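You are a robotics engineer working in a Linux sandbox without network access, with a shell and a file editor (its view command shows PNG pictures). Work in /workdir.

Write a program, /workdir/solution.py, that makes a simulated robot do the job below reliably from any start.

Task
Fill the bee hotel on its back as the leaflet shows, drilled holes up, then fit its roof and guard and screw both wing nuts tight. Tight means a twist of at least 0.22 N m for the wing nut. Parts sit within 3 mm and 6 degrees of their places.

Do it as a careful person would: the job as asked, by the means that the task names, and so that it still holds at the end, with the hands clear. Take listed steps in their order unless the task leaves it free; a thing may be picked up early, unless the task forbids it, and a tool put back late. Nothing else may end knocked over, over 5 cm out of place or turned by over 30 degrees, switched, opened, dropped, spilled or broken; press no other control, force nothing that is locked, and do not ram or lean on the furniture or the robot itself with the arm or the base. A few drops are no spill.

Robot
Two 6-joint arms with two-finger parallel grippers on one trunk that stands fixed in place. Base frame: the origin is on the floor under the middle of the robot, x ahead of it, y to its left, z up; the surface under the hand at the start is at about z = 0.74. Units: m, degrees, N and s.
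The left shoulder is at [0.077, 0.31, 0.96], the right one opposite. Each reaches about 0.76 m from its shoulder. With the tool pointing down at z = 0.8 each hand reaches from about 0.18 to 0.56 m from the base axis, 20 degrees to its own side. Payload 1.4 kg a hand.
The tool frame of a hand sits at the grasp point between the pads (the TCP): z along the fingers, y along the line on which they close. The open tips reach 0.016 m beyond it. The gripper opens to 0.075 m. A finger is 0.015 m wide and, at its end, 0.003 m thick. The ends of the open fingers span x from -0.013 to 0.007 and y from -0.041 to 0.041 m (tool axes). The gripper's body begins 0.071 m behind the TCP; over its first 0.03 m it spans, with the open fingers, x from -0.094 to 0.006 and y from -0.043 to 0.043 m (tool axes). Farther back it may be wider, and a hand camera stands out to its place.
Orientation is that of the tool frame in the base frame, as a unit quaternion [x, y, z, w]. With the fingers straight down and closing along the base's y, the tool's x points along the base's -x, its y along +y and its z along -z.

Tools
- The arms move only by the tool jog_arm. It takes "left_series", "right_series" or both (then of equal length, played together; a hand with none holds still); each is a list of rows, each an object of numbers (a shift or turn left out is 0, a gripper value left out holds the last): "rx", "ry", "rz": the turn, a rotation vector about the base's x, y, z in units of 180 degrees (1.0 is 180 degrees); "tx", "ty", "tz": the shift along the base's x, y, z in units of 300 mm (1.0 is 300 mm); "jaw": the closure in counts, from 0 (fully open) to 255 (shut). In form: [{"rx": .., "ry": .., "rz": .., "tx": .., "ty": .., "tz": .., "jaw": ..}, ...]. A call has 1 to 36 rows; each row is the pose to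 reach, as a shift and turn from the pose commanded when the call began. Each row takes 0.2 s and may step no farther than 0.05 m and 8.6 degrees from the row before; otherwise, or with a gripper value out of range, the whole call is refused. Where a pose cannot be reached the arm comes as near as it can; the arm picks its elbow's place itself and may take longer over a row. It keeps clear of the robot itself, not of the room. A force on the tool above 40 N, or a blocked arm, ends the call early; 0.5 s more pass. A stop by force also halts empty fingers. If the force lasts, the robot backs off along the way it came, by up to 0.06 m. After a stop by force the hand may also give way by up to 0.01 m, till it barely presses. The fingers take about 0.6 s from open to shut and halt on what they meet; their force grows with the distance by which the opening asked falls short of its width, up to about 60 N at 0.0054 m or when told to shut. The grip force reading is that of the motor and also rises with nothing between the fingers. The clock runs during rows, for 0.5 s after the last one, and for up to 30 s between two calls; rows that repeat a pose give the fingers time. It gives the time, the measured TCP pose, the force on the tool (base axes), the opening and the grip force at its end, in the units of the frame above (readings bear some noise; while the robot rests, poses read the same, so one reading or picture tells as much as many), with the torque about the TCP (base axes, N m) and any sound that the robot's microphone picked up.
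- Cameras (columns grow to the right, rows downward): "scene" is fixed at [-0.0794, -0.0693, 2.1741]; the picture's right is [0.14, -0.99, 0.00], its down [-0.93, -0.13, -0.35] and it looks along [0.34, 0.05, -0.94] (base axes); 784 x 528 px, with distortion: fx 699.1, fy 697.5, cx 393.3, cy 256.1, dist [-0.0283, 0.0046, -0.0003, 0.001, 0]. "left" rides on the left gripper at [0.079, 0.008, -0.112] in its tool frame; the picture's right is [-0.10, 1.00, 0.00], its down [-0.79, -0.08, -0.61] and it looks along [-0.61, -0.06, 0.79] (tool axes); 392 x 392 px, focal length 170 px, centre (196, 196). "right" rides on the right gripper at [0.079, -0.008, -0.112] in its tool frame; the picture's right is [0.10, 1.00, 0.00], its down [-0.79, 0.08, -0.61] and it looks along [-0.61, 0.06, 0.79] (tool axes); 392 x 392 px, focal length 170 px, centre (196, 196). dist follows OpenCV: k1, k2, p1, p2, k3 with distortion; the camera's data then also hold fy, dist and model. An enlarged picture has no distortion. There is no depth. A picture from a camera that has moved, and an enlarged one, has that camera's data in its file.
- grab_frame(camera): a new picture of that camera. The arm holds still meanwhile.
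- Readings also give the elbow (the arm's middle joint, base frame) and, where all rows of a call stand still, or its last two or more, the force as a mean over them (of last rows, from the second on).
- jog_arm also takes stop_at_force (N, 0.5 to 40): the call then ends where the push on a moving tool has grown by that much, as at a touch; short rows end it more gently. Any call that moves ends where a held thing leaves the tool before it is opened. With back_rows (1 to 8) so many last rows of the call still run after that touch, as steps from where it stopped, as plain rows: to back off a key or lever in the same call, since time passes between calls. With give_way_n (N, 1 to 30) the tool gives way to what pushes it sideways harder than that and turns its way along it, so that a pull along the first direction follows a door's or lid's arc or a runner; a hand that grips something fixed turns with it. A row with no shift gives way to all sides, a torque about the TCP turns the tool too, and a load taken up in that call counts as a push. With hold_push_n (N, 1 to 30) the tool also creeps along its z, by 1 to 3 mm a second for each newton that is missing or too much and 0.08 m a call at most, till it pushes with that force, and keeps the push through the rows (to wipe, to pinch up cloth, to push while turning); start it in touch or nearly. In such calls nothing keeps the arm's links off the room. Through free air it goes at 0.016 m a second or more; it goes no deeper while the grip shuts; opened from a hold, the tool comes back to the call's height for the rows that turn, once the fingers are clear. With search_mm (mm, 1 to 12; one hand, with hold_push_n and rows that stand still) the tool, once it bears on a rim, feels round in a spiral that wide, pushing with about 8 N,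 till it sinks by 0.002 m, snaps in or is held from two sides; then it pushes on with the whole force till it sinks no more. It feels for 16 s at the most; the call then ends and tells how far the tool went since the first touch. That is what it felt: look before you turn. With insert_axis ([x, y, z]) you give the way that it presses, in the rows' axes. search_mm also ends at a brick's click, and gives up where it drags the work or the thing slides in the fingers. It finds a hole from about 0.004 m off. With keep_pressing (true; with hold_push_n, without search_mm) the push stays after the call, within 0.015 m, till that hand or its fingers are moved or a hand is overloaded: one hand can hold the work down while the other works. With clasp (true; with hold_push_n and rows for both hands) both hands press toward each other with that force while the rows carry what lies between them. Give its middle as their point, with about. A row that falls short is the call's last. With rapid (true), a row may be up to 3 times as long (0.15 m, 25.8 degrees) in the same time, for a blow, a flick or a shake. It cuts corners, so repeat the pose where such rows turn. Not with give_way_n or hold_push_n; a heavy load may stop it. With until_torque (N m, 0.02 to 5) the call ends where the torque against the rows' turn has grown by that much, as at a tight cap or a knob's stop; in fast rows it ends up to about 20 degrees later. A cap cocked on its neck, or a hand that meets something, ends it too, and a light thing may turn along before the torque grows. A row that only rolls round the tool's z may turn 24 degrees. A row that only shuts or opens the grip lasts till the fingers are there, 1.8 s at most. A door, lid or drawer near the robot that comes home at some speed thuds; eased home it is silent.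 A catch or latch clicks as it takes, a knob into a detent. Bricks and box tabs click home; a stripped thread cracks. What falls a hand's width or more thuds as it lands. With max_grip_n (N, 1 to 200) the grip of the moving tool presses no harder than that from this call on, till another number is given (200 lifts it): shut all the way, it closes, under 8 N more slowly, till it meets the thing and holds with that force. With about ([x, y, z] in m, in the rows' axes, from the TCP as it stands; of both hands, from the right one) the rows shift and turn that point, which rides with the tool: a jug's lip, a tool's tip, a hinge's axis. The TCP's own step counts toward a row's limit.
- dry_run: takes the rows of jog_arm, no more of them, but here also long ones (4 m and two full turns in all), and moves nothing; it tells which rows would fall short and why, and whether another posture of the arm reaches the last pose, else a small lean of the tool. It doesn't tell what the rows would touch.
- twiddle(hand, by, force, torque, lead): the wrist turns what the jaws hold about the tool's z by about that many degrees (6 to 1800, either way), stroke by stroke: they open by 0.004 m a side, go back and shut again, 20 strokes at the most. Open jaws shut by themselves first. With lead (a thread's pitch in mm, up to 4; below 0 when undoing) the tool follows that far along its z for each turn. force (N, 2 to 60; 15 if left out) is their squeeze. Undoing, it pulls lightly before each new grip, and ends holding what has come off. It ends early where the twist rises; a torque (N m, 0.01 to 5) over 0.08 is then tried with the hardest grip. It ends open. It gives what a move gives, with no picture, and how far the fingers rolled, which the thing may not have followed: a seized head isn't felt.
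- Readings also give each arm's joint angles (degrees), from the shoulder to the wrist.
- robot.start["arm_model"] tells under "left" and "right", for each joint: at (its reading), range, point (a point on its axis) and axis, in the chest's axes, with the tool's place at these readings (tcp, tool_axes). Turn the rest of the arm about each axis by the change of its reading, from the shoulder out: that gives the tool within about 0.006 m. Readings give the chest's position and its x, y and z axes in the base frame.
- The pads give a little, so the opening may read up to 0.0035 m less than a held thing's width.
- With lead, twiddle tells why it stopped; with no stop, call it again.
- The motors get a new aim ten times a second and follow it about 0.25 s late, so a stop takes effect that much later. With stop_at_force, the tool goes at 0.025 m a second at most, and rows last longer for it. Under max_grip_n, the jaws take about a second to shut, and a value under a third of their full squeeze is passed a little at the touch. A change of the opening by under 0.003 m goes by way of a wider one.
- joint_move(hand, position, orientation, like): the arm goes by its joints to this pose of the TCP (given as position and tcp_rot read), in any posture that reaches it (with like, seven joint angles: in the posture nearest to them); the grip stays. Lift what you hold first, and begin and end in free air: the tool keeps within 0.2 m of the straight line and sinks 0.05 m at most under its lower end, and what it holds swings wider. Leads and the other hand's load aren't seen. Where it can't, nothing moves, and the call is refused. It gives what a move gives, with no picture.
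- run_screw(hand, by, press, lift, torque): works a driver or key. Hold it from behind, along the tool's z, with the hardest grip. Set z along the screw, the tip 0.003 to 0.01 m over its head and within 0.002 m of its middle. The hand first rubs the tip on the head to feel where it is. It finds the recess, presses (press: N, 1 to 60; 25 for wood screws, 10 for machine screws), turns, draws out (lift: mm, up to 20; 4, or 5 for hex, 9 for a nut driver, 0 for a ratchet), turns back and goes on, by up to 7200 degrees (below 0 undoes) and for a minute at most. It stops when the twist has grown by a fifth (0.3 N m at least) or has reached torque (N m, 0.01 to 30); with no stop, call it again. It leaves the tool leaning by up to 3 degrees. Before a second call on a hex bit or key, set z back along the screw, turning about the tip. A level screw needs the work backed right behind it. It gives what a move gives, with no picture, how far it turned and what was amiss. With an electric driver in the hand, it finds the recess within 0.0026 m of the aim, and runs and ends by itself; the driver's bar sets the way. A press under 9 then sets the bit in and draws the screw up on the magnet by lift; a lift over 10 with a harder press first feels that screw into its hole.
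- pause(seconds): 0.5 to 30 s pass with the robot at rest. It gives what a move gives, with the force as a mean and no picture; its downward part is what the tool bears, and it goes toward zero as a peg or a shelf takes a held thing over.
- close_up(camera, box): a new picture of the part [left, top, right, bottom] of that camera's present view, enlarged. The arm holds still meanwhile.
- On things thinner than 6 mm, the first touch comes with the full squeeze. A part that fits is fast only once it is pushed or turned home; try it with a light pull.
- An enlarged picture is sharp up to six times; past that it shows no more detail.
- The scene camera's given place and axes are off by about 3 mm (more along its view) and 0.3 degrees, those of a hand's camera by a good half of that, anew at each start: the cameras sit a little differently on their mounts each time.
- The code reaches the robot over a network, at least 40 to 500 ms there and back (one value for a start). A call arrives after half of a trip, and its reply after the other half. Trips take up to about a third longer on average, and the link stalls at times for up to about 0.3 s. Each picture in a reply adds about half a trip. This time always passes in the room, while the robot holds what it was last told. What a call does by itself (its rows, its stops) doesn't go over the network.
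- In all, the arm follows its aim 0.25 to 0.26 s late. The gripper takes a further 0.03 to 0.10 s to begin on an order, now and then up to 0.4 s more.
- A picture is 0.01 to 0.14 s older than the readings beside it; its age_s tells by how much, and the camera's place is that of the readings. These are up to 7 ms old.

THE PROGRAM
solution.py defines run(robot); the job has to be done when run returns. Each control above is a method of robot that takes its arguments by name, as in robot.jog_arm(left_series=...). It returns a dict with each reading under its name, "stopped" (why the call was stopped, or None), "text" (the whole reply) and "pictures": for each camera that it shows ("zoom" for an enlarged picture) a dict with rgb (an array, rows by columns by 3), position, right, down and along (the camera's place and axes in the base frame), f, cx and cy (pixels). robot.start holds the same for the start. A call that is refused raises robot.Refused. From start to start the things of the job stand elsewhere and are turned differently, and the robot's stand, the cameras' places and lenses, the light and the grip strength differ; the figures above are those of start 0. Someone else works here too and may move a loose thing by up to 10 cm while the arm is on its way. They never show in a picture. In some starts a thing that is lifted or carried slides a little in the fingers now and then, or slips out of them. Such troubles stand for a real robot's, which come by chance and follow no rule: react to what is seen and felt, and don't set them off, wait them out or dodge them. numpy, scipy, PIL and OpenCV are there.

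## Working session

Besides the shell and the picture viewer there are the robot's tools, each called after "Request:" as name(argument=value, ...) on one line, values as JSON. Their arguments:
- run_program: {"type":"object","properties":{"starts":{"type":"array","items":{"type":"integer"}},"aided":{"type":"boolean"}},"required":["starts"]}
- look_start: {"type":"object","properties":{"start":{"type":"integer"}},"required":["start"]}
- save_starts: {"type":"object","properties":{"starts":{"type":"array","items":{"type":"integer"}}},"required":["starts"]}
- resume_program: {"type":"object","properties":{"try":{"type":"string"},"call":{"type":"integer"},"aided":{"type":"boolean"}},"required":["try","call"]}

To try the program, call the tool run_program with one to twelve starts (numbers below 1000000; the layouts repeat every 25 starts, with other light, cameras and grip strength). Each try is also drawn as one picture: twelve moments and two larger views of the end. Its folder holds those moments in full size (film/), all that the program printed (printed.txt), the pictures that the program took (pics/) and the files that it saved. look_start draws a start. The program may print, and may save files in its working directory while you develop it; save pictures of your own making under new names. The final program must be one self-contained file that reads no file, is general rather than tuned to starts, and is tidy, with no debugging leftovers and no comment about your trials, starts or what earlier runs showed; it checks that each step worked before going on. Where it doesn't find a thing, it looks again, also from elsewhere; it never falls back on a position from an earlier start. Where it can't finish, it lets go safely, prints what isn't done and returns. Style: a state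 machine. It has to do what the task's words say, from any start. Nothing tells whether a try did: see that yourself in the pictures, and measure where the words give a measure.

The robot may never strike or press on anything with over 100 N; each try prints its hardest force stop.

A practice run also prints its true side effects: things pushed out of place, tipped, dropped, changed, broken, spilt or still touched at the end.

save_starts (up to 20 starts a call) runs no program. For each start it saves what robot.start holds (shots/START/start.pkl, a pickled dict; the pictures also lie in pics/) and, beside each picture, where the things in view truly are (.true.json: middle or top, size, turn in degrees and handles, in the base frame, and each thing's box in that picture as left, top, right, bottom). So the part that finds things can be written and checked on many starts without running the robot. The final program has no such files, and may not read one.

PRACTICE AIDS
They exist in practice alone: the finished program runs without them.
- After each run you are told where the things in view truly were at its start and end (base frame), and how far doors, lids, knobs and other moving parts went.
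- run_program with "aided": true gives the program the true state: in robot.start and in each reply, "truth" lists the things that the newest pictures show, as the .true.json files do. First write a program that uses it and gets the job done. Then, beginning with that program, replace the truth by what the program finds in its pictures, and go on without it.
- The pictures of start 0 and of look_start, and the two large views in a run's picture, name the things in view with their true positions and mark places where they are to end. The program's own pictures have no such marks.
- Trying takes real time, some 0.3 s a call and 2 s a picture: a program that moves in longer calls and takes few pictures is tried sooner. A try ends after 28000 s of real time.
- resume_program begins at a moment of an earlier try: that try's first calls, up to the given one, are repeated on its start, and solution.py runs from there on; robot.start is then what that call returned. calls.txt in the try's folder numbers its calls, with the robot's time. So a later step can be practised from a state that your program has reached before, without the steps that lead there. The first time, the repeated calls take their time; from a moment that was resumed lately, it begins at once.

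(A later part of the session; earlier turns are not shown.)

```bash
cd /workdir; cat src/head.txt src/find.py src/fit.py src/plan.py
```

```text
"""Fill a bee hotel as its leaflet shows, fit its roof and guard, and screw both wing nuts tight.

The arms are first calibrated on pictures of the empty case, and the table is surveyed with the hand cameras. Then a
state machine (Job, at the end of this file) takes the parts in the leaflet's order: it looks at each one closely,
plans a grip, steers the part over its place by sight, lowers it by feel and checks that it is seated. Parts that lie,
lean or stand in the way are first set down elsewhere. Poses are 4 x 4 matrices; units are m, degrees, N and s.
"""
import collections
import enum
import functools
import math

import cv2
import numpy as np
from scipy.spatial import ConvexHull
from plan import *

FIELD = (vec(0.17, -0.74), vec(0.87, 0.74))
LEVEL_STEP = TRAY - TABLE
VIEW_SLACK = 0.0015


class Thing(Body):
    """One of the things on the table, where it was last seen. A fitted part has its seat in the case's frame."""

    def __init__(self, kind, T, quality=1.0):
        super().__init__(kind.shape, T)
        self.kind, self.quality, self.seat = kind, quality, None

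    @property
    def support(self):
        """The height at which a piece of the hotel rests."""
        return TABLE if self.seat is None else TABLE + self.seat[2, 3]

    @property
    def tilted(self):
        return self.T[2, 2] < math.cos(math.radians(2.5))


@functools.lru_cache(None)
def outline(kind, posture):
    """What shows from above at a posture's level, from the middle: its sides (points and directions) and its faces."""
    R, _, level = kind.postures[posture]
    T = kind.resting(R, 0, 0, 0)
    eye = apply(inv(T), 50 * Z)
    points, tangents = kind.shape.edges(eye)
    keep = (kind.shape.entry(eye, points, -0.0003) >= 1) & (np.abs(tangents @ R[2]) < 0.5)
    points, tangents = apply(T, points[keep]), tangents[keep] @ R.T
    keep = np.abs(points[:, 2] - level) < 0.0095
    points, angles = points[keep], np.degrees(np.arctan2(tangents[keep, 1], tangents[keep, 0]))
    lengthwise = np.abs(wrap(angles, 180)) < 45
    sides = [lengthwise, ~lengthwise]
    if kind.shape.radius < 0.05:
        sides = [side & (way * points[:, 1 - k] > 0) for k, side in enumerate(sides) for way in (-1, 1)]
    steps = np.linspace(-kind.shape.radius, kind.shape.radius, 45)
    grid = np.stack([*(a.ravel() for a in np.meshgrid(steps, steps)), np.full(len(steps) ** 2, max(level - 0.004, 0.001))], 1)
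    grid = grid[(Body(kind.shape, T).distance(grid) < 0) & (np.linalg.norm(grid[:, None] - points, axis=2).min(1) < 0.02)]
    return [(some(points[side], 80), some(angles[side], 80)) for side in sides if side.any()], some(grid, 40)


def best_views(views, body, others, count):
    """The sharpest pictures of a body, each from a place of its own."""
    probes = apply(body.T, some(body.shape.points, 20))
    ranked = []
    for view in views:
        sight = body.middle - view.eye
        uv = view.project(probes)
        inside = ((uv > 0) & (uv < view.size)).all(1).mean()
        if inside > 0.2:
            ranked.append((inside ** 3 * math.sqrt(view.f) * -sight[2] / norm(sight) ** 3, view))
    ranked = sorted(ranked, key=lambda entry: -entry[0])[:4 * count]
    ranked = sorted(((worth * view.shows(probes, others).mean() ** 2, view) for worth, view in ranked), key=lambda entry: -entry[0])
    chosen = []
    for worth, view in ranked:
        if worth > 0.2 / count * ranked[0][0] and all(norm(view.eye - other.eye) > 0.02 for other in chosen):
            chosen.append(view)
    return chosen[:count]


def overlap(a, b, depth=0.003):
    """Whether two bodies take the same room."""
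    apart = norm(a.middle - b.middle)
    if apart > a.shape.radius + b.shape.radius:
        return False
    if a.shape is b.shape and apart < 1.5 * a.shape.half.min():
        return True
    return any(other.distance(np.vstack([apply(one.T, one.shape.points), one.middle])).min() < -depth
               for one, other in ((a, b), (b, a)))


def leanings(kind, T):
    """Poses near T in which a small thing is propped up on something."""
    body = Body(kind.shape, T)
    if kind in DRILLED:
        top = vec(*body.middle[:2], body.top)
        return [turned(T, turn(turn(Z, way) @ X, 13), top) for way in range(0, 360, 60)]
    if kind is NUT:
        return [kind.resting(turn(Z, yaw) @ turn(Y, 45), *body.middle[:2], body.bottom) for yaw in range(0, 360, 20)]
    if kind in PIPES and abs(T[2, 2]) < 0.5:
        return [kind.resting(turn(cross(T[:3, 2], Z), pitch) @ T[:3, :3], *body.middle[:2], TABLE)
                for pitch in (-42, -22, 22, 42)]
    return []


def nut_poses(T, thorough):
    """The ways in which a nut may rest that looks as if it were at T; if thorough, at every turn."""
    body = Body(NUT.shape, T)
    if T[2, 2] > 0.9:
        turns = [turn(Z, heading(T[:, 0]) + yaw) for yaw in (range(0, 180, 20) if thorough else [0])]
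    else:
        turns = [turn(Z, heading(T[:, 2]) + 90 + yaw) @ R for R in (*ON_A_WING, ON_BOTH_WINGS)
                 for yaw in (range(0, 360, 20) if thorough else [0])]
    return [NUT.resting(R, *body.middle[:2], body.bottom) for R in turns]


def has_room(thing, others):
    return not any(overlap(thing, other) for other in others if other.kind not in GROUND)


def tint_seen(views, thing, others):
    """How far the thing's surface shows the tint of its kind; glints count little."""
    shares = []
    for view in views:
        points = apply(thing.T, visible_edges(view, thing, others)[0])
        if len(points) > 4:
            u, v = np.clip(view.project(thing.middle + 0.75 * (points - thing.middle)), 0, view.size - 1).astype(int).T
            weights = np.where(view.tone[v, u].min(1) > 0.76, 0.3, 1.0)
            shares.append(np.average(tint_share(view.tone[v, u], thing.kind.tint), weights=weights))
    return (np.mean(shares) + max(shares)) / 2 if shares else 0.0


class Finder:
    """Finds things in a set of pictures: outlines laid on plans suggest places, edge fits confirm them."""

    def __init__(self, views, low=FIELD[0], high=FIELD[1], cell=0.0015):
        self.views, self.low, self.high, self.cell, self.plans = views, low, high, cell, {}

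    def plan(self, z):
        step = round((z - TABLE - 0.002) / LEVEL_STEP)
        if step not in self.plans:
            self.plans[step] = Plan(self.views, TABLE + 0.002 + step * LEVEL_STEP, self.low, self.high, self.cell)
        return self.plans[step]

    def open_ground(self, plan, kind, support, known):
        """1 where the thing's middle may be when it rests at this height, else 0."""
        ground = np.ones(plan.x.shape, np.float32)
        inside = -ground
        for case in (thing for thing in known if thing.kind is CASE and support > TRAY):
            plan.blank(ground, case)
            return 1 - ground
        for thing in known:
            if thing.kind is CASE and kind is BENCH:
                ground[plan.y < thing.middle[1] + CASE.shape.half[1]] = 0
            if thing.kind not in GROUND:
                plan.blank(ground, thing)
                continue
            x, y = (np.float32(a * plan.x[:, :1] + c) + np.float32(b * plan.y[:1]) for a, b, _, c in inv(thing.T)[:2])
            inside = np.maximum(inside, np.minimum(TRAY_HALF[0] - np.abs(x), TRAY_HALF[1] - np.abs(y)))
            if thing.kind is BENCH:
                front, left = {LEAFLET: (0.2, 0.1), BOARD: (TABLE_FRONT + 0.17, -0.45)}.get(kind, (TABLE_FRONT, TABLE_LEFT))
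                ground[(x < front - 0.005) | (y > left - 0.02) | (y < TABLE_RIGHT + 0.02)] = 0
        return ground * (inside > -0.6 * kind.shape.radius if support == TRAY else inside < 0.3 * kind.shape.radius)

    def suggestions(self, kind, known, count, supports=(TABLE, TRAY)):
        """For each posture the poses at which the outline is met best, on all its sides."""
        found = []
        for posture, (R, yaws, level) in enumerate(kind.postures):
            sides, faces = outline(kind, posture)
            here = []
            for support in supports if kind.shape.radius < 0.15 else (TABLE,):
                plan = self.plan(support + level)
                along = functools.lru_cache(None)(plan.along)
                tint = None if kind.tint is None else plan.tinted(kind.tint)
                best, which = np.full(plan.x.shape, -1, np.float32), np.zeros(plan.x.shape, np.float32)
                for yaw in yaws:
                    spin = turn(Z, yaw).T
                    scores = [plan.mean_over([along(round((a + yaw) / 12) * 12 % 180) for a in angles], points @ spin)
                              for points, angles in sides]
                    score = (sum(scores) / len(scores) + functools.reduce(np.minimum, scores)) / 2
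                    if tint is not None:
                        score += 0.5 * plan.mean_over([tint] * len(faces), faces @ spin)
                    which[score > best] = yaw
                    best = np.maximum(best, score)
                best *= self.open_ground(plan, kind, support, known)
                here += [(score, kind.resting(turn(Z, which[at]) @ R, *plan.place(at)[:2], support))
                         for score, at in peaks(best, max(0.008, 0.07 * kind.shape.radius) / self.cell, count) if score > 0]
            found += sorted(here, key=lambda entry: -entry[0])[:count]
        return found

    def confirm(self, kind, T, known, thorough=False):
        """The thing as the sharpest pictures show it near this pose: flat on what is under it, or else tilted.

        Being thorough means trying a nut at every turn, and a filling leaning every way."""
        guess = Body(kind.shape, T)
        solid = [thing for thing in known if thing.kind not in GROUND]
        fixed = kind in (BENCH, BOARD, LEAFLET)
        views = best_views(self.views, guess, solid, 8 if fixed else 4)
        if not views:
            return Thing(kind, T, 0.0)
        reach = min(0.008, 0.2 * kind.shape.radius)
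        top = vec(*guess.middle[:2], guess.top)

        def fitted(start, up, tilt):
            prior = spread(0.008, up, tilt, 8, pivot=top - start[:3, 3])
            fit = fit_edges(views, kind.shape, start, prior, reach, solid, slack=VIEW_SLACK)
            return fit_edges(views, kind.shape, start, prior, reach, solid, fit.T, VIEW_SLACK) if fit.quality > 0.4 else fit

        starts = nut_poses(T, thorough) if kind is NUT else [T]
        best = max((fitted(start, 0.002 if kind is NUT else 0.0007, 0.3) for start in starts), key=lambda fit: fit.quality)
        if not fixed and best.quality > 0.3 - 0.1 * thorough and len(views) > 1:
            starts = [best.T] + (leanings(kind, best.T) if thorough else [])
            tilted = max((fitted(start, 0.004, 6) for start in starts), key=lambda fit: fit.quality)
            if tilted.quality > best.quality + 0.06:
                best = tilted
        thing = Thing(kind, best.T, best.quality * min(1.0, best.seen / 0.5) - 0.12 * (len(views) == 1))
        if kind.tint is not None and kind.shape.radius < 0.05:
            thing.quality += 0.6 * (min(tint_seen(views, thing, solid), 0.8) - 0.7)
        return thing

    def sole(self, kind, known, count=5):
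        """The best match for a large thing of which there is just one."""
        found = [(score, self.confirm(kind, T, known)) for score, T in self.suggestions(kind, known, count)]
        for _, thing in found:
            thing.quality -= 0.2 * (kind not in FIXED and not has_room(thing, known))
        return max(found, key=lambda entry: entry[0] + entry[1].quality, default=(0, None))[1]

    def again(self, thing, known, hotel=()):
        """The best match for a thing that was seen near here before. A piece of the hotel takes the others along."""
        def confirmed(T, thorough):
            riders = [Thing(part.kind, T @ inv(thing.T) @ part.T) for part in hotel if part is not thing]
            return self.confirm(thing.kind, T, known + riders, thorough)

        found = [confirmed(thing.T, False)]
        if found[0].quality < 0.72 or thing.kind is NUT and thing.tilted:
            for _, T in self.suggestions(thing.kind, known, 3, (thing.support,) if hotel else (TABLE, TRAY)):
                reversed_ = hotel and T[:3, 0] @ thing.T[:3, 0] < 0
                found.append(confirmed(T @ pose(turn(Z, 180)) if reversed_ else T, True))
        return max(found, key=lambda match: match.quality)

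    def small(self, wanted, known, supports=(TABLE, TRAY)):
        """Up to the wanted number of each kind. Clear matches come first and then hide the doubtful ones."""
        found = []
        for least, more in ((0.74, 3), (0.64, 6), (0.54, 10))[:3 if TABLE in supports else 2]:
            candidates = []
            for kind, count in wanted.items():
                missing = count - sum(thing.kind is kind for thing in found)
                tried = []
                suggested = self.suggestions(kind, known + found, 2 * missing + more, supports) if missing else ()
                for _, T in sorted(suggested, key=lambda entry: -entry[0]):
                    guess = Body(kind.shape, T)
                    if not any(norm((guess.middle - other.middle)[:2]) < 0.005 and T[2, 2] == other.T[2, 2]
                               and abs(T[2, 3] - other.T[2, 3]) < 0.012 for other in tried):
                        tried.append(guess)
                        candidates.append(self.confirm(kind, T, known + found, more > 3 and len(tried) <= missing + 3))
            for thing in sorted(candidates, key=lambda thing: -thing.quality):
                if (thing.quality > max(least, 0.68 * (thing.kind in DIVIDERS)) and sum(other.kind is thing.kind for other in found) < wanted[thing.kind]
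                        and has_room(thing, known + found)):
                    found.append(thing)
        return found

    def specks(self, known):
        """Places on the table where something shows besides the known things, the plainest first."""
        plan = Plan(self.views, TRAY + 0.002, self.low, self.high, self.cell, [thing for thing in known if thing.kind not in GROUND])
        ground = np.maximum(*(self.open_ground(plan, NUT, support, known) for support in (TABLE, TRAY)))
        return [plan.place(at) + 0.007 * Z for score, at in peaks(plan.detail() * ground, 0.04 / self.cell, 40) if score > 0.35]
from cam import *

EDGE_SHARING = 4


def spread(across, up, tilt, spin, axes=np.eye(3), pivot=np.zeros(3)):
    """How well a pose is known beforehand, as an information matrix.

    The figures are metres and degrees along the given axes, and hold for the point at `pivot` from its origin."""
    sigma = np.concatenate([np.broadcast_to(across, 2), [up], np.radians([*np.broadcast_to(tilt, 2), spin])])
    frame = np.kron(np.eye(2), axes)
    frame[3:, :3] = np.cross(pivot, axes.T).T
    return frame @ np.diag(sigma ** -2.0) @ frame.T


class Fit(Body):
    """A shape laid on its edges in pictures: `quality` is the share of them that were met, `seen` the share in view."""

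    def __init__(self, shape, T, quality=0.0, seen=0.0, information=None):
        super().__init__(shape, T)
        self.quality, self.seen, self.information = quality, seen, information


def visible_edges(view, body, others):
    """The body's edge points and directions that the picture can show, and their share of all that face the eye."""
    eye = body.local(view.eye)
    points, tangents = body.shape.edges(eye)
    facing = body.shape.entry(eye, points, -0.0003) >= 1
    sight = (points - eye) / np.linalg.norm(points - eye, axis=1)[:, None]
    facing &= np.abs((sight * tangents).sum(1)) < 0.97
    points, tangents = points[facing], tangents[facing]
    world = apply(body.T, points)
    shown = view.shows(world, others)
    return points[shown], tangents[shown], float(shown.mean())


def edge_peaks(view, uv, normals, reach):
    """Along each normal: the offsets of the sharp edges within reach, and how much each one counts."""
    steps = np.arange(-reach - 3, reach + 3.01, 0.5, dtype=np.float32)
    along = np.stack([normals[:, 1], -normals[:, 0]], 1)
    grid = (uv[:, None] + normals[:, None] * steps[None, :, None]).astype(np.float32)
    slopes = []
    for k in (-1.3, 1.3):
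        line = cv2.remap(view.tone, grid + (k * along[:, None]).astype(np.float32), None, cv2.INTER_LINEAR,
                         borderMode=cv2.BORDER_REPLICATE)
        slopes.append(line[:, 2:] - line[:, :-2])
    slope = np.sqrt(np.maximum((slopes[0] * slopes[1]).sum(2), 0))
    before, here, after = slope[:, 3:-5], slope[:, 4:-4], slope[:, 5:-3]
    sharp = np.maximum(here - 0.6 * np.minimum(slope[:, :-8], slope[:, 8:]), 0) * ((here >= after) & (here > before))
    offsets = steps[5:-5] + 0.25 * np.clip((before - after) / np.minimum(before - 2 * here + after, -1e-9), -1, 1)
    best = np.argsort(-sharp, axis=1)[:, :4]
    sharp = np.take_along_axis(sharp, best, 1)
    return np.take_along_axis(offsets, best, 1), sharp ** 2 / (sharp ** 2 + 0.014 ** 2) * (1 + np.minimum(sharp, 0.1) * 3)


def fit_edges(views, shape, guess, prior, reach, others=(), start=None, slack=0.0):
    """Move the shape from its guessed pose, by up to about `reach` metres, onto the edges in the pictures.

    `slack` is the distance, or for each picture one, by which it may be off to the side."""
    T, asides = guess if start is None else start, np.zeros(2 * len(views))
    belief = np.eye(6 + len(asides))
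    belief[:6, :6] = prior
    for stage in (1.0, 0.5, 0.0):
        rows, offsets, weights, widths, seen = [], [], [], [], 0.0
        for k, (view, loose) in enumerate(zip(views, np.broadcast_to(slack, len(views)))):
            points, tangents, share = visible_edges(view, Body(shape, T), others)
            seen = max(seen, share)
            if len(points) < 4:
                continue
            world = apply(T, points)
            uv, normals, pull = view.across(world, tangents @ T[:3, :3].T)
            scale = np.median(np.linalg.norm(pull, axis=1))
            finest = math.hypot(0.75, 0.25 * loose * scale)
            pixels = float(np.clip(stage * reach * scale, 3 * finest, 24))
            found = edge_peaks(view, uv + loose * scale * asides[2 * k:2 * k + 2], normals, round(pixels))
            own = np.zeros((len(uv), len(asides)))
            own[:, 2 * k:2 * k + 2] = loose * scale * normals
            rows.append(np.hstack([pull, np.cross(world - T[:3, 3], pull), own]))
            offsets.append(found[0])
            weights.append(found[1])
            widths.append(np.tile([pixels, finest], (len(uv), 1)))
        if not rows:
            return Fit(shape, T)
        rows, offsets, weights, widths = (np.concatenate(a) for a in (rows, offsets, weights, widths))
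        step, back = np.zeros(len(belief)), np.append(difference(guess, T), -asides)
        for narrow in (0.6, 0.45, 0.3, 0.22, 0.15):
            sigma = np.maximum(widths[:, 0] * narrow, widths[:, 1])
            votes = weights * np.exp(-0.5 * ((offsets - (rows @ step)[:, None]) / sigma[:, None]) ** 2)
            total = votes.sum(1)
            trust = total / (total + 0.25) / sigma ** 2 / EDGE_SHARING
            information = rows.T @ (rows * trust[:, None])
            target = (votes * offsets).sum(1) / (total + 1e-9)
            step = np.linalg.solve(information + belief, rows.T @ (trust * target) + belief @ back)
        T, asides = nudged(T, step[:6]), asides + step[6:]
    return Fit(shape, T, float(np.minimum(votes.max(1), 1).mean()), seen, information[:6, :6])


def sweep(view, body, others, reach):
    """The body's pose after the level shift, within reach, that lays its edges best on the picture's."""
    points, tangents, _ = visible_edges(view, body, others)
    if len(points) < 8:
        return body.T
    world = apply(body.T, points)
    uv, normals, pull = view.across(world, tangents @ body.T[:3, :3].T)
    step = max(reach / 12, 1.2 / np.median(np.linalg.norm(pull, axis=1)))
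    steps = np.arange(-int(reach / step), int(reach / step) + 1) * step
    shifts = np.array([(x, y, 0) for x in steps for y in steps])
    grid = view.project(world + shifts[:, None]).astype(np.float32)
    soft = cv2.GaussianBlur(view.tone, (0, 0), 0.5 * step * np.median(np.linalg.norm(pull, axis=1)))
    dx, dy = (cv2.remap(cv2.Sobel(soft, cv2.CV_32F, *order, scale=0.25), grid, None, cv2.INTER_LINEAR)
              for order in ((1, 0), (0, 1)))
    across = ((dx * normals[:, :1] + dy * normals[:, 1:]) ** 2).sum(2)
    total = (dx * dx + dy * dy).sum(2)
    score = ((2 * across - total) / (total + 0.03 ** 2)).mean(1) - 0.03 * (shifts ** 2).sum(1) / reach ** 2
    return shifted(body.T, shifts[np.argmax(score)])
from fit import *


def tint_share(tone, tint):
    r, g, b = np.moveaxis(np.log(tone + 0.01), -1, 0)
    along, across = (r - g) * tint[0] + (g - b) * tint[1], (r - g) * tint[1] - (g - b) * tint[0]
    return np.clip((1.4 * along - 0.7 * np.abs(across)) / np.dot(tint, tint) - 0.1, 0, 1)


class Plan:
    """Pictures laid on one level and averaged, as if seen from straight above; rows run along x, columns along y.

    What shows the other bodies is left out."""

    def __init__(self, views, z, low, high, cell, others=()):
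        self.z, self.low, self.cell = z, np.array(low, float), cell
        self.x, self.y = np.meshgrid(*(np.arange(a, b, cell) for a, b in zip(low, high)), indexing="ij", copy=False)
        weight, colour, edges = (np.zeros((*self.x.shape, layers), np.float32) for layers in (1, 3, 2))
        for view in views:
            self.add(view, others, weight, colour, edges)
        self.colour = (colour / (weight + 1e-6) * (weight > 0.01)).astype(np.float16)
        self.edges = (edges / (weight + 0.02)).astype(np.float16)

    def add(self, view, others, total, colour, edges):
        rough = np.stack([self.x[::8, ::8], self.y[::8, ::8], np.full_like(self.x[::8, ::8], self.z)], -1)
        uv = view.project(rough)
        near = np.linalg.norm(rough - view.eye, axis=2) < 2.2 * (view.eye[2] - self.z)
        rows, columns = np.nonzero(near & (uv > 0).all(2) & (uv < view.size).all(2))
        if not len(rows):
            return
        part = tuple(slice(max(8 * k.min() - 8, 0), 8 * k.max() + 8) for k in (rows, columns))
        sight = (np.stack([self.x[part], self.y[part], np.full_like(self.x[part], self.z)], -1) - view.eye).astype(np.float32)
        local = cv2.transform(sight, view.T[:3, :3].T)
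        depth = np.maximum(local[..., 2], 0.03)
        uv = (view.f * local[..., :2] / depth[..., None] + view.centre).astype(np.float32)
        steep = -sight[..., 2] / np.sqrt(cv2.transform(sight * sight, np.ones((1, 3))))
        weight = cv2.erode(cv2.remap(view.free(others), uv, None, cv2.INTER_LINEAR), np.ones((3, 3)))
        weight *= steep ** 3 / (0.5 + (depth / (view.f * self.cell)) ** 2)
        tone = cv2.remap(view.tone, uv, None, cv2.INTER_LINEAR, borderMode=cv2.BORDER_REPLICATE)
        dx, dy = (cv2.Sobel(tone, cv2.CV_32F, *order, scale=0.25) for order in ((0, 1), (1, 0)))
        xx, yy, xy = (cv2.transform(a * b, np.ones((1, 3))) for a, b in ((dx, dx), (dy, dy), (dx, dy)))
        total[part] += weight[..., None]
        colour[part] += weight[..., None] * tone
        edges[part] += cv2.merge([xx - yy, 2 * xy]) * (weight / (xx + yy + 0.12 ** 2))[..., None]

    def place(self, index):
        return vec(*(self.low + np.array(index) * self.cell), self.z)

    def blank(self, score, body):
        """Rule out the cells under a body."""
        cells = ((body.corners[:, :2] - self.low) / self.cell)[:, ::-1].astype(np.int32)
        cv2.fillConvexPoly(score, cv2.convexHull(cells), 0.0)

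    def tinted(self, tint):
        """From 0 to 1: how far each cell's colour has gone from the table's toward this redness and yellowness."""
        return tint_share(self.colour.astype(np.float32), tint)

    def detail(self):
        """How much each cell's neighbourhood changes in every direction; lines, grain and shadows count little."""
        colour = self.colour.astype(np.float32)
        shown = cv2.erode(colour.any(2).astype(np.float32), np.ones((5, 5)))
        colour += 2 * (colour - colour.mean(2, keepdims=True))
        dx, dy = (cv2.Sobel(colour, cv2.CV_32F, *order) for order in ((0, 1), (1, 0)))
        xx, yy, xy = (cv2.GaussianBlur((a * b).sum(2) * shown, (0, 0), 0.006 / self.cell) for a, b in ((dx, dx), (dy, dy), (dx, dy)))
        return np.sqrt(np.maximum(xx + yy - np.hypot(xx - yy, 2 * xy), 0))

    def along(self, degrees):
        """For each cell, how clearly an edge runs through it in this direction."""
        a = math.radians(2 * degrees)
        return cv2.transform(self.edges.astype(np.float32), -vec([math.cos(a), math.sin(a)]))

    def mean_over(self, layers, offsets):
        """For each cell, the mean of what the layers hold, each at its own offset from the cell."""
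        total = np.zeros(self.x.shape, np.float32)
        for layer, steps in zip(layers, np.round(offsets[:, :2] / self.cell).astype(int)):
            to, come = (tuple(slice(max(0, way * k), max(0, n + min(0, way * k))) for k, n in zip(steps, total.shape))
                        for way in (-1, 1))
            total[to] += layer[come]
        return total / len(offsets)


def peaks(score, apart, count):
    """The highest local maxima of a map, at least `apart` cells from each other."""
    score, found = score.copy(), []
    for _ in range(count):
        i, j = np.unravel_index(np.argmax(score), score.shape)
        found.append((float(score[i, j]), (i, j)))
        cv2.circle(score, (int(j), int(i)), int(apart), -9.0, -1)
    return found
```

```bash
cd /workdir; cat src/handle.py src/kinds.py
```

```text
from scout import *

SHAKE_ROOM, GRAZE, STEP, PAST, PRESS = 0.012, 0.0025, 0.022, 0.004, 0.007
SEARCH_BEARING, SEARCHES = 1.3, ((0.005, 1, 11), (0.007, 8, 1), (0.0075, 1, 11), (0.01, 1, -11))
NESTLE_WAY = ((-5, -1, 3), (-5, -3, 0), (11, -7, -1), (9, -6, -11))
LIGHT_GRIP, LOG_GAP, DIAGONAL = 5, 0.061, 37
NUT_GRIP, NUT_GAP, NUT_HOVER = 0.019, 0.046, 0.038
PITCH, THREAD, ON_STUD = 0.001, 0.006, 0.012
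SEAT_TWIST, FINAL_TWIST, TIGHT = 0.15, 0.7, 0.42


class Handler:
    """The moves by which things are picked up, fitted, set down and screwed."""

    def __init__(self, crew, scout):
        self.crew, self.world, self.scout = crew, crew.world, scout

    def hover(self, arm, T, thing, gap):
        """A pose above the grip at T from which the open fingers can slide onto the thing."""
        spheres = arm.spheres(gap)
        lift = thing.top + SHAKE_ROOM - lowest(T, spheres[spheres[:, 2] > 0])
        ways = [(share, (1 - share) * way_out(T) - share * T[:3, 2]) for share in (0, 0.4, 0.8)]
        options = [(share + 60 * abs(more), shifted(T, way / way[2] * (lift + more)))
                   for share, way in ways for more in (0, 0.01, 0.02, -0.008)]
        poses = np.array([hand for _, hand in options])
        costs = self.world.crowding(poses, spheres, self.world.without(), thing)[0] + [cost for cost, _ in options]
        costs += np.where(joint_margin(arm.joints(poses)) > 1.5, 0.3 * stretch(arm.joints(poses)), np.inf)
        if not np.isfinite(costs).any():
            raise Setback(f"the {thing.kind.name} can't be approached")
        return poses[np.argmin(costs)]

    def approach(self, transfer):
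        """Bring the open fingers around the thing; False if it is no longer there."""
        arm, thing = transfer.arm, transfer.thing
        for _ in range(3):
            planned = transfer.T
            above = self.hover(arm, planned, thing, transfer.gap)
            if norm(difference(above, arm.T)) > 0.05 or arm is not self.crew.active or abs(arm.gap - transfer.gap) > 0.002:
                self.crew.go(arm, arm.joints(above), gap=transfer.gap)
            arm.settle(above, 0.003)
            if not self.scout.glance(arm, thing):
                return False
            if norm((transfer.T - planned)[:3, 3]) < 0.004:
                break
        grazing = lowest(transfer.T, arm.spheres()) < thing.bottom + GRAZE
        arm.glide(transfer.T @ inv(planned) @ above, shifted(transfer.T, -GRAZE * grazing * Z), 0.045)
        return True

    def grasp(self, transfer):
        """Shut the fingers and lift the thing clear of its pegs. A skewed pinch is light until the thing is free to turn."""
        arm, thing, grip = transfer.arm, transfer.thing, transfer.grip
        skewed = not np.allclose(transfer.hand, grip.T)
        arm.shut(LIGHT_GRIP + 6 * thing.kind.weight if skewed else thing.kind.squeeze)
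        if not -0.0045 < arm.gap - grip.width < (0.016 if skewed else 0.003):
            raise Setback(f"the fingers missed the {thing.kind.name}")
        miss = difference(inv(arm.T) @ thing.T @ transfer.frame, inv(transfer.hand))
        spin = turn(Y, math.degrees(miss[4]))
        point = apply(inv(arm.T) @ thing.T @ transfer.frame, transfer.hand[:3, 3]) * (1, 0, 1)
        self.world.take(thing)
        arm.take(Load(thing, pose(spin, point) @ inv(grip.T), grip.width))
        arm.glide(arm.T, shifted(arm.T, 0.028 * Z), 0.03 if skewed else 0.05, rest=False)
        if skewed:
            arm.shut(thing.kind.squeeze)

    def let_go(self, arm, gap, lift, seat=None):
        """Hand the weight over, open without springing aside, and draw the fingers off."""
        thing, arm.load.weight = arm.load.thing, 0.0
        arm.push(0)
        if seat is None:
            self.world.put(thing, arm.held()[0].T)
        else:
            self.world.fit(thing, seat)
        self.withdraw(arm, gap, lift)

    @staticmethod
    def withdraw(arm, gap, lift=NUT_HOVER):
        arm.open(gap)
        arm.glide(arm.T, shifted(arm.T, lift * way_out(arm.T)), 0.05, rest=False)

    @staticmethod
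    def nestle(arm, T, side):
        """Tip the roof so that one corner of its tongue leads, and slide that corner into its groove."""
        roof = T @ arm.load.T
        tipped = turned(T, turn(roof[:3, 1], 4 * side), apply(roof, TONGUE_FOOT * Z))
        back, down, home, deep = (shifted(tipped, roof[:3, :3] @ vec(side * x, y, z) / 1000) for x, y, z in NESTLE_WAY)
        arm.glide(T, back, 0.015, rest=False)
        legs = ((back, down, 3), (down, home, 16), (home, deep, 8))
        arm.play(arm.led([back] + [between(A, B, (k + 1) / rows) for A, B, rows in legs for k in range(rows)], 1.0))

    def lower(self, arm, place, line, top, goal):
        """Lower the load along a line of tool poses, feeling for the way in where it catches; False if it stays stuck."""
        def height():
            return goal + (arm.T - line(goal))[2, 3]

        level, searches, stuck = top, 0, top
        bottom = goal - PAST * (len(place.releases) == 1)
        while level > goal + 0.0005:
            mark = max([bottom, level - STEP] + [catch - PRESS for catch in place.catches if catch - PRESS < level - 0.001])
            arm.glide(line(min(level, height())), line(mark), 0.025, rest=False)
            if any(mark < catch and 0.002 < catch - height() < 0.0065 for catch in place.catches):
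                arm.glide(line(mark), line(mark - PAST), 0.025, rest=False)
                mark -= PAST
            caught = any(mark < catch and -0.003 < catch - height() < 0.005 for catch in place.catches)
            searches *= height() > stuck - 0.0045
            if not caught and height() < max(mark + PRESS, goal + 0.003):
                level = mark
            elif searches and height() < min(goal + 0.012, place.catches[-1] - 0.005):
                break
            elif searches < len(SEARCHES):
                level = stuck = height()
                if place.kind is ROOF and level < place.catches[-1] + 0.003 and searches < 2:
                    self.nestle(arm, line(level), (1, -1)[searches])
                else:
                    arm.wiggle(line(level), SEARCH_BEARING, *SEARCHES[searches])
                searches += 1
            else:
                arm.push(0)
                arm.glide(arm.T, line(top), 0.03, rest=False)
                return False
        return True

    def insert(self, arm, release):
        """Steer the load over its place by sight and lower it; False if it or the case has moved and a new plan is due."""
        place, load, case = release.place, arm.load, self.world.one(CASE)
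        top = place.entry + LOOK_HEIGHT
        goal = apply(inv(case.T) @ release.T, load.thing.shape.middle)[2] - apply(place.T, load.thing.shape.middle)[2]
        seat = shifted(inv(case.T) @ release.T, -goal * Z)

        def line(height):
            return case.T @ shifted(seat, height * Z) @ inv(load.T)

        planned = line(top)
        high = max(height for height in top + vec(0, 0.01, 0.02) if height == top or joint_margin(arm.joints(line(height))) > 2)
        self.crew.go(arm, arm.joints(line(high)), STILL)
        foot = load.thing.shape.corners[load.thing.shape.corners[:, 2] < 0.005]
        for attempt in range(3):
            if not self.scout.see_hotel(arm):
                load.misfits += 2
                self.scout.search_hotel(arm)
                return False
            if not attempt or self.scout.see_load(arm):
                self.scout.see_load(arm, self.scout.side_views(arm))
            change = difference(line(top), planned)
            if norm(change[:3]) > 0.015 or norm(change[3:]) > 0.07:
                load.misfits += 0.5
                return False
            error = np.linalg.norm((apply(arm.T @ load.T, foot) - apply(case.T @ seat, foot))[:, :2], axis=1).max()
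            if attempt and error < 0.8 * place.play or attempt == 2:
                break
            arm.settle(line(top), 0.01, 1)
        if not self.lower(arm, place, line, top, goal):
            load.misfits += 1
            raise Setback(f"the {place.kind.name} did not go in")
        self.let_go(arm, release.gap, min(0.045, top - goal + 0.02), seat)
        return True

    def set_down(self, arm, release):
        """Set the load down on the table; False if it has moved in the fingers and a new plan is due."""
        load, planned = arm.load, release.T @ inv(arm.load.T)
        self.crew.go(arm, arm.joints(shifted(planned, (HOVER - 0.005) * Z)))
        arm.settle(shifted(planned, (HOVER - 0.01) * Z), 0.004)
        self.scout.see_load(arm)
        goal = release.T @ inv(load.T)
        if norm(difference(goal, planned)[3:]) > 0.12 or joint_margin(arm.joints(goal)) < 1:
            return False
        arm.glide(shifted(goal, (HOVER - 0.01) * Z), shifted(goal, -PAST * Z), 0.025)
        self.let_go(arm, release.gap, HOVER - 0.005)
        self.world.move(load.thing, shifted(release.T, (load.thing.T - release.T)[:3, 3] * (1, 1, 0)))
        return True

    def hand_over(self, T, grip, hand):
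        """Hold the load in the air at T, and have the other arm take it with the tool at `hand` in its frame."""
        crew, giver, taker = self.crew, self.crew.active, self.crew.idle()
        thing = giver.load.thing
        crew.go(giver, giver.joints(T @ inv(giver.load.T)), STILL)
        goal = giver.held()[0].T @ hand
        taker.open(PASSING_GAP)
        crew.summon(taker.joints(goal @ BACKED_OFF))
        taker.settle(goal @ BACKED_OFF, 0.003)
        taker.glide(goal @ BACKED_OFF, goal, 0.03)
        taker.shut(thing.kind.squeeze)
        taken = abs(taker.gap - grip.width) < 0.003
        if taken:
            taker.take(Load(thing, inv(hand), grip.width))
            crew.active, crew.helper = taker, giver
        crew.helper.open(FULL_GAP)
        crew.helper.glide(crew.helper.T, crew.helper.T @ BACKED_OFF, 0.04, rest=False)
        crew.dismiss()
        if not taken:
            raise Setback(f"the other hand missed the {thing.kind.name}")

    def centre(self, log, offset):
        """Pinch the log across the diagonal of its compartment along which it lies off; that draws it to the middle."""
        case, top = self.world.one(CASE), log.seat[:3, 3] + (LENGTH + 0.004) * Z
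        way = 90 + math.copysign(DIAGONAL, offset[0] * offset[1])
        grips = np.array([pose(tool_axes(way + back, slant), top) for back in (0, 180) for slant in (-10, 0, 10)])
        costs = np.array([strain(arm, case.T @ grips, HOVER, 15, 33) for arm in self.crew.arms])
        which, k = np.unravel_index(np.argmin(costs), costs.shape)
        arm, grip, above = self.crew.arms[which], grips[k], shifted(grips[k], 0.03 * Z)
        self.crew.go(arm, arm.joints(case.T @ above), gap=LOG_GAP)
        for _ in range(2):
            arm.settle(case.T @ above, 0.002)
            if not self.scout.see_hotel(arm):
                raise Setback("the case has been moved")
        arm.glide(case.T @ above, case.T @ grip, 0.015, rest=False)
        arm.shut(LIGHT_GRIP)
        arm.push(0)
        self.withdraw(arm, 0.055)

    def tighten(self, arm):
        """Press the hotel down and twist with the wrist; True once the nut holds against it, False if it turns on."""
        clockwise = MIRROR[arm.side]
        arm.shut(60)
        arm.push(8)
        for count in range(25):
            arm.push(15, FINAL_TWIST)
            twist = clockwise * (arm.aim - arm.sag - arm.q)[5] * STIFFNESS[5]
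            if twist > TIGHT or clockwise * arm.q[5] > 100 or count > 5 and twist < SEAT_TWIST:
                break
        arm.push(8)
        arm.push(0)
        return twist > TIGHT

    def screw(self, nut):
        """Run a nut down its stud by half turns, then tighten it; False if it isn't on the stud."""
        arm = min(self.crew.arms, key=lambda arm: norm((nut.middle - ARM_BASE[arm.side])[:2]))

        def hand(roll, height):
            return pose(tool_axes(heading(nut.middle - ARM_BASE[arm.side]), 0, -roll), nut.T[:3, 3] + (NUT_GRIP + height) * Z)

        def rolled(start, end, height, step):
            return arm.led([hand(roll, height) for roll in np.linspace(start, end, math.ceil(abs(end - start) / step) + 1)])

        self.crew.go(arm, arm.joints(hand(0, NUT_HOVER)), STILL // 2, NUT_GAP)
        seen = self.scout.check_seat(arm, nut, ON_STUD)
        if seen is None:
            return False
        height = float(np.clip((seen.T - nut.T)[2, 3], 0, ON_STUD))
        roll = wrap(heading(nut.middle - ARM_BASE[arm.side]) - heading(seen.T[:, 0]) + 12, 180) - 12
        if norm(difference(hand(0, NUT_HOVER), arm.T)) > 0.05:
            self.crew.go(arm, arm.joints(hand(roll, NUT_HOVER)))
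        arm.settle(hand(roll, NUT_HOVER), 0.002)
        if not self.scout.see_hotel(arm):
            raise Setback("the case has been moved")
        arm.glide(hand(roll, NUT_HOVER), hand(roll, height), 0.04)
        height = min(height, THREAD)
        for _ in range(22):
            arm.shut(NUT.squeeze)
            if abs(arm.gap - 0.0135) > 0.003:
                self.withdraw(arm, NUT_GAP)
                return False
            end = 90
            if not arm.play(rolled(roll, end, height - 0.003, 7.5), until_torque=SEAT_TWIST):
                if self.tighten(arm):
                    self.withdraw(arm, 0.03)
                    return True
                end = wrap(heading(nut.middle - ARM_BASE[arm.side]) - heading(-arm.T[:, 0]))
            height, roll = max(height - PITCH * (end - roll) / 360, 0), end - 180 if end > 75 else end
            arm.open(NUT_GAP)
            if roll != end:
                arm.play(rolled(end, roll, height + 0.001, 20), rapid=True)
                arm.play([arm.aim] * 2)
        raise Setback("the wing nut does not get tight")
from things import *

UPRIGHT, LYING, ON_EDGE = np.eye(3), turn(Y, 90), turn(X, 90)
ON_A_WING, ON_BOTH_WINGS = [ON_EDGE @ turn(Z, roll) for roll in (-18.5, 18.5)], turn(X, 122)
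END_OVER_END = pose(turn(Y, 180), LENGTH * Z)
HALF_TURN = range(0, 180, 12)
SKEWS = vec(0, -7, 7, -14, 14, -21, 21, -28, 28)


class Grip:
    """A pinch at a point of a thing, which lies `beyond` the TCP. The fingers slant from its axis toward `way`.

    T is the hand's pose in the thing's frame. Shut from a skewed pose, the pads turn the thing to match."""

    def __init__(self, width, point, way, slant, beyond=0.008, cost=0.0, frame=np.eye(4)):
        R, point = tool_axes(way, slant), vec(*point)
        T = pose(R, point - beyond * R[:, 2])
        self.skewed = frame @ np.array([turned(T, turn(cross(R[:, 1], Z), skew), point) for skew in SKEWS])
        self.T, self.width, self.cost = self.skewed[0], width, cost


def top_grips(widths, frames=(np.eye(4),)):
    """Pinches near the top of a filling, for its width across each way."""
    return [Grip(width, (0, 0, LENGTH - depth), way, slant, beyond, cost + 40 * (width - min(widths.values())), frame)
            for way, width in widths.items() for frame in frames for slant in range(-90, 91, 5)
            for depth, beyond, cost in ((0.004, 0.008, 0.4), (0.008, 0.011, 0.8), (0.018, 0.0105, 0.2), (0.018, 0.006, 0.0))]


def pipe_grips(width):
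    """Pinches near the top, and with the very tips for a pipe at the end of the arm's reach."""
    far = [Grip(width, (0, 0, LENGTH - 0.003), 0, slant, 0.014, 5.0) for slant in range(56, 79, 2)]
    return top_grips({0: width}) + far


def divider_grips():
    """Pinches at the top edge, and from edge to edge for a divider that has fallen flat."""
    grips = [Grip(0.0078, (x, 0, LENGTH - depth), 0, slant, cost=cost + abs(x) * 50)
             for x in (-0.04, -0.02, -0.012, 0.012, 0.02, 0.04) for slant in range(-30, 31, 10)
             for depth, cost in ((0.011, 0), (0.005, 0.5))]
    return grips + [Grip(LENGTH, (x, -LENGTH / 2, 0), way, slant, 0.013 + slant / 16000, 6 - abs(x) * 80, pose(ON_EDGE.T))
                    for x in (-0.05, -0.035, -0.02, 0.02, 0.035, 0.05) for way in (0, 180) for slant in range(0, 51, 10)]


def case_grips():
    spots = [(0.0157, (x, b * 0.0662), 0) for x in (-0.04, -0.014, 0.014, 0.04) for b in (-1, 1)]
    spots += [(0.0159, (a * 0.077, y), 90) for y in (-0.03, 0.03) for a in (-1, 1)]
    return [Grip(width, (*point, RIM - depth), way + back, slant, cost=cost + 30 * min(map(abs, point)))
            for width, point, way in spots for back in (0, 180) for slant in range(-20, 41, 10)
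            for depth, cost in ((0.014, 0), (0.004, 4))]


def roof_grips():
    grips = []
    for a in (-1, 1):
        along = unit([a * ROOF_FOOT, -ROOF_APEX, 0])
        ridge = vec(0, ROOF_APEX + ROOF_BOARD / abs(along[0]) / 2, ROOF_TOP - 0.011)
        grips += [Grip(ROOF_BOARD, ridge + away * along, heading(along) + back, slant, cost=40 * away)
                  for away in (0.025, 0.04, 0.055) for back in (0, 180) for slant in range(-30, 51, 10)]
    return grips


def nut_grips():
    """Pinches across the hub. A nut on its side is pinched along its axis, or less surely from wing to wing."""
    grips = [Grip(0.0144, (0, 0, 0.011), 0, slant) for slant in range(-60, 61, 10)]
    grips += [Grip(0.0115, (0, -0.0058, 0), way, slant, 0.018, 0.5, pose(ON_EDGE.T))
              for way in (0, 180) for slant in range(-40, 41, 10)]
    grips += [Grip(0.0354, (0, 0, 0.0135), 90, way * slant, 0.0125, 10) for way in (-1, 1) for slant in range(50, 141, 10)]
    return grips + [Grip(0.0346, (0, -0.0145, -0.005), way, slant, 0.0138 + abs(slant) / 16000, 15, pose(R.T))
                    for R in ON_A_WING for way in (90, 270) for slant in range(-20, 61, 10)]


class Kind:
    """A sort of thing. A posture is a way in which it rests, the turns about the vertical that look different,
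    and the height of its outline. The tint is its redness and yellowness beside the table's."""

    def __init__(self, name, shape, postures, tint=None, grips=(), turns=1, reversible=False, weight=0.0, squeeze=20):
        self.name, self.shape, self.postures, self.tint = name, shape, postures, tint
        self.grips, self.weight, self.squeeze = grips, weight, squeeze
        self.symmetries = np.array([pose(turn(Z, 360 * k / turns)) @ flip for k in range(turns)
                                    for flip in (np.eye(4), END_OVER_END)[:1 + reversible]])

    def resting(self, R, x, y, support):
        """Its pose when it rests, turned by R, with its middle over (x, y)."""
        middle = R @ self.shape.middle
        return pose(R, vec(x - middle[0], y - middle[1], support - (self.shape.corners @ R[2]).min()))


def round_postures(radius):
    return [(UPRIGHT, [0], LENGTH), (LYING, HALF_TURN, 1.2 * radius)]


BOTH_ENDS = (np.eye(4), END_OVER_END)
DIVIDER_POSTURES = [(UPRIGHT, range(0, 180, 3), LENGTH), (ON_EDGE, range(0, 360, 4), 0.013)]
TRUNK, WRIST = Kind("trunk", trunk_shape(), []), Kind("wrist", wrist_shape(), [])
COUNTER = Kind("counter", counter_shape(), [])
BENCH = Kind("tray", tray_shape(), [(UPRIGHT, np.arange(-6, 6.1, 0.75), 0.004)])
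BOARD = Kind("parts board", board_shape(), [(UPRIGHT, np.arange(-15, 15.1, 1.5), 0.008)])
LEAFLET = Kind("leaflet", leaflet_shape(), [(UPRIGHT, np.arange(-25, 25.1, 1), 0.003)], (-0.1, -0.1))
CASE = Kind("case", case_shape(), [(UPRIGHT, range(0, 180, 6), RIM)], (0.1, -0.02), case_grips(), weight=5.4, squeeze=60)
LONG_DIVIDER = Kind("long divider", divider_shape(0.0735, True), DIVIDER_POSTURES, None, divider_grips(), 2, weight=0.3, squeeze=55)
SHORT_DIVIDER = Kind("short divider", divider_shape(0.0625, False), DIVIDER_POSTURES, None, divider_grips(), 2, weight=0.3, squeeze=55)
CANE = Kind("bamboo cane", pipe_shape(0.009, 0.0054), round_postures(0.009), (0.01, 0.2), pipe_grips(0.018), 24, True)
TUBE = Kind("nesting tube", pipe_shape(0.012, 0.0089), round_postures(0.012), (0.08, 0.07), pipe_grips(0.024), 24, True)
BLOCK = Kind("drilled block", block_shape(), [(UPRIGHT, HALF_TURN, LENGTH), (LYING, HALF_TURN, 0.029), (ON_EDGE, HALF_TURN, 0.051)],
             None, top_grips({0: 0.0508, 90: 0.0288}, BOTH_ENDS), 2, weight=0.4, squeeze=35)
LOG = Kind("birch log", log_shape(), round_postures(0.025), None, top_grips({0: 0.05}, BOTH_ENDS), 24, weight=0.6, squeeze=35)
ROOF = Kind("roof", roof_shape(), [(UPRIGHT, range(0, 360, 4), ROOF_TOP)], (-0.3, 0.0), roof_grips(), weight=2.0, squeeze=55)
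GUARD = Kind("guard", guard_shape(), [(UPRIGHT, range(0, 180, 4), GUARD_PLATE)], (-0.3, 0.0),
             [Grip(0.0112, (0, 0, 0.018), 0, slant) for slant in range(-20, 31, 10)], 2, weight=0.5, squeeze=35)
NUT = Kind("wing nut", nut_shape(), [(UPRIGHT, HALF_TURN, 0.014), (turn(X, 107), range(0, 360, 15), 0.009)], (0.03, 0.25),
           nut_grips(), 2)
GROUND, FIXED, DRILLED = (BENCH, BOARD), (TRUNK, COUNTER, BENCH, BOARD, LEAFLET), (BLOCK, LOG)
DIVIDERS, PIPES = (LONG_DIVIDER, SHORT_DIVIDER), (CANE, TUBE)


class Place:
    """Where a part belongs, in the case's frame, and how far aside it may be and still go in. On its way down it may
    catch on the case at the levels in `catches`. It may be let go at any of the heights in `releases` above its place."""

    def __init__(self, kind, point, play, catches, releases=(0.0, 0.009, 0.0165, 0.019), yaws=(0,)):
        self.kind, self.T, self.play, self.releases = kind, pose(turn(Z, yaws[0]), point), play, releases
        self.catches = np.subtract(catches, point[2])
        self.entry = self.catches[0]
        self.turns = np.array([pose(turn(Z, yaw - yaws[0])) @ same for yaw in yaws for same in kind.symmetries])
        if kind is LOG:  # It is loose along the case, so the pads have to set it that way.
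            self.turns = self.turns[np.abs(self.turns[:, 0, 1]) > 0.85]


ROOF_PLACE = Place(ROOF, (0, 0.0838, 0), 0.0009, [RIM - TONGUE_FOOT - 0.001, LUG_TOP - TONGUE_FOOT - 0.001], [0])
PLACES = [Place(LONG_DIVIDER, (0, 0, FLOOR), 0.0007, [STUD_TOP - 0.002, RIM], [0]),
          Place(SHORT_DIVIDER, (0, 0, FLOOR), 0.0007, [RIM], [0], [90]),
          *(Place(CANE, (*peg, FLOOR), 0.0023, [RIM, PEG_TOP]) for peg in CANE_PEGS),
          *(Place(TUBE, (*peg, FLOOR), 0.0022, [RIM, PEG_TOP]) for peg in TUBE_PEGS),
          *(Place(BLOCK, (x, -0.031, FLOOR), 0.0012, [RIM, SEPARATOR_TOP]) for x in (0.0196, 0.0534)),
          Place(LOG, (-0.0365, 0.031, FLOOR), 0.002, [RIM]),
          ROOF_PLACE,
          Place(GUARD, (0, 0, RIM), 0.0007, [STUD_TOP], [0]),
          *(Place(NUT, (a * STUD_X, 0, RIM + GUARD_PLATE), 0.0008, [STUD_TOP], [0.006], range(0, 180, 15)) for a in (1, -1))]
```

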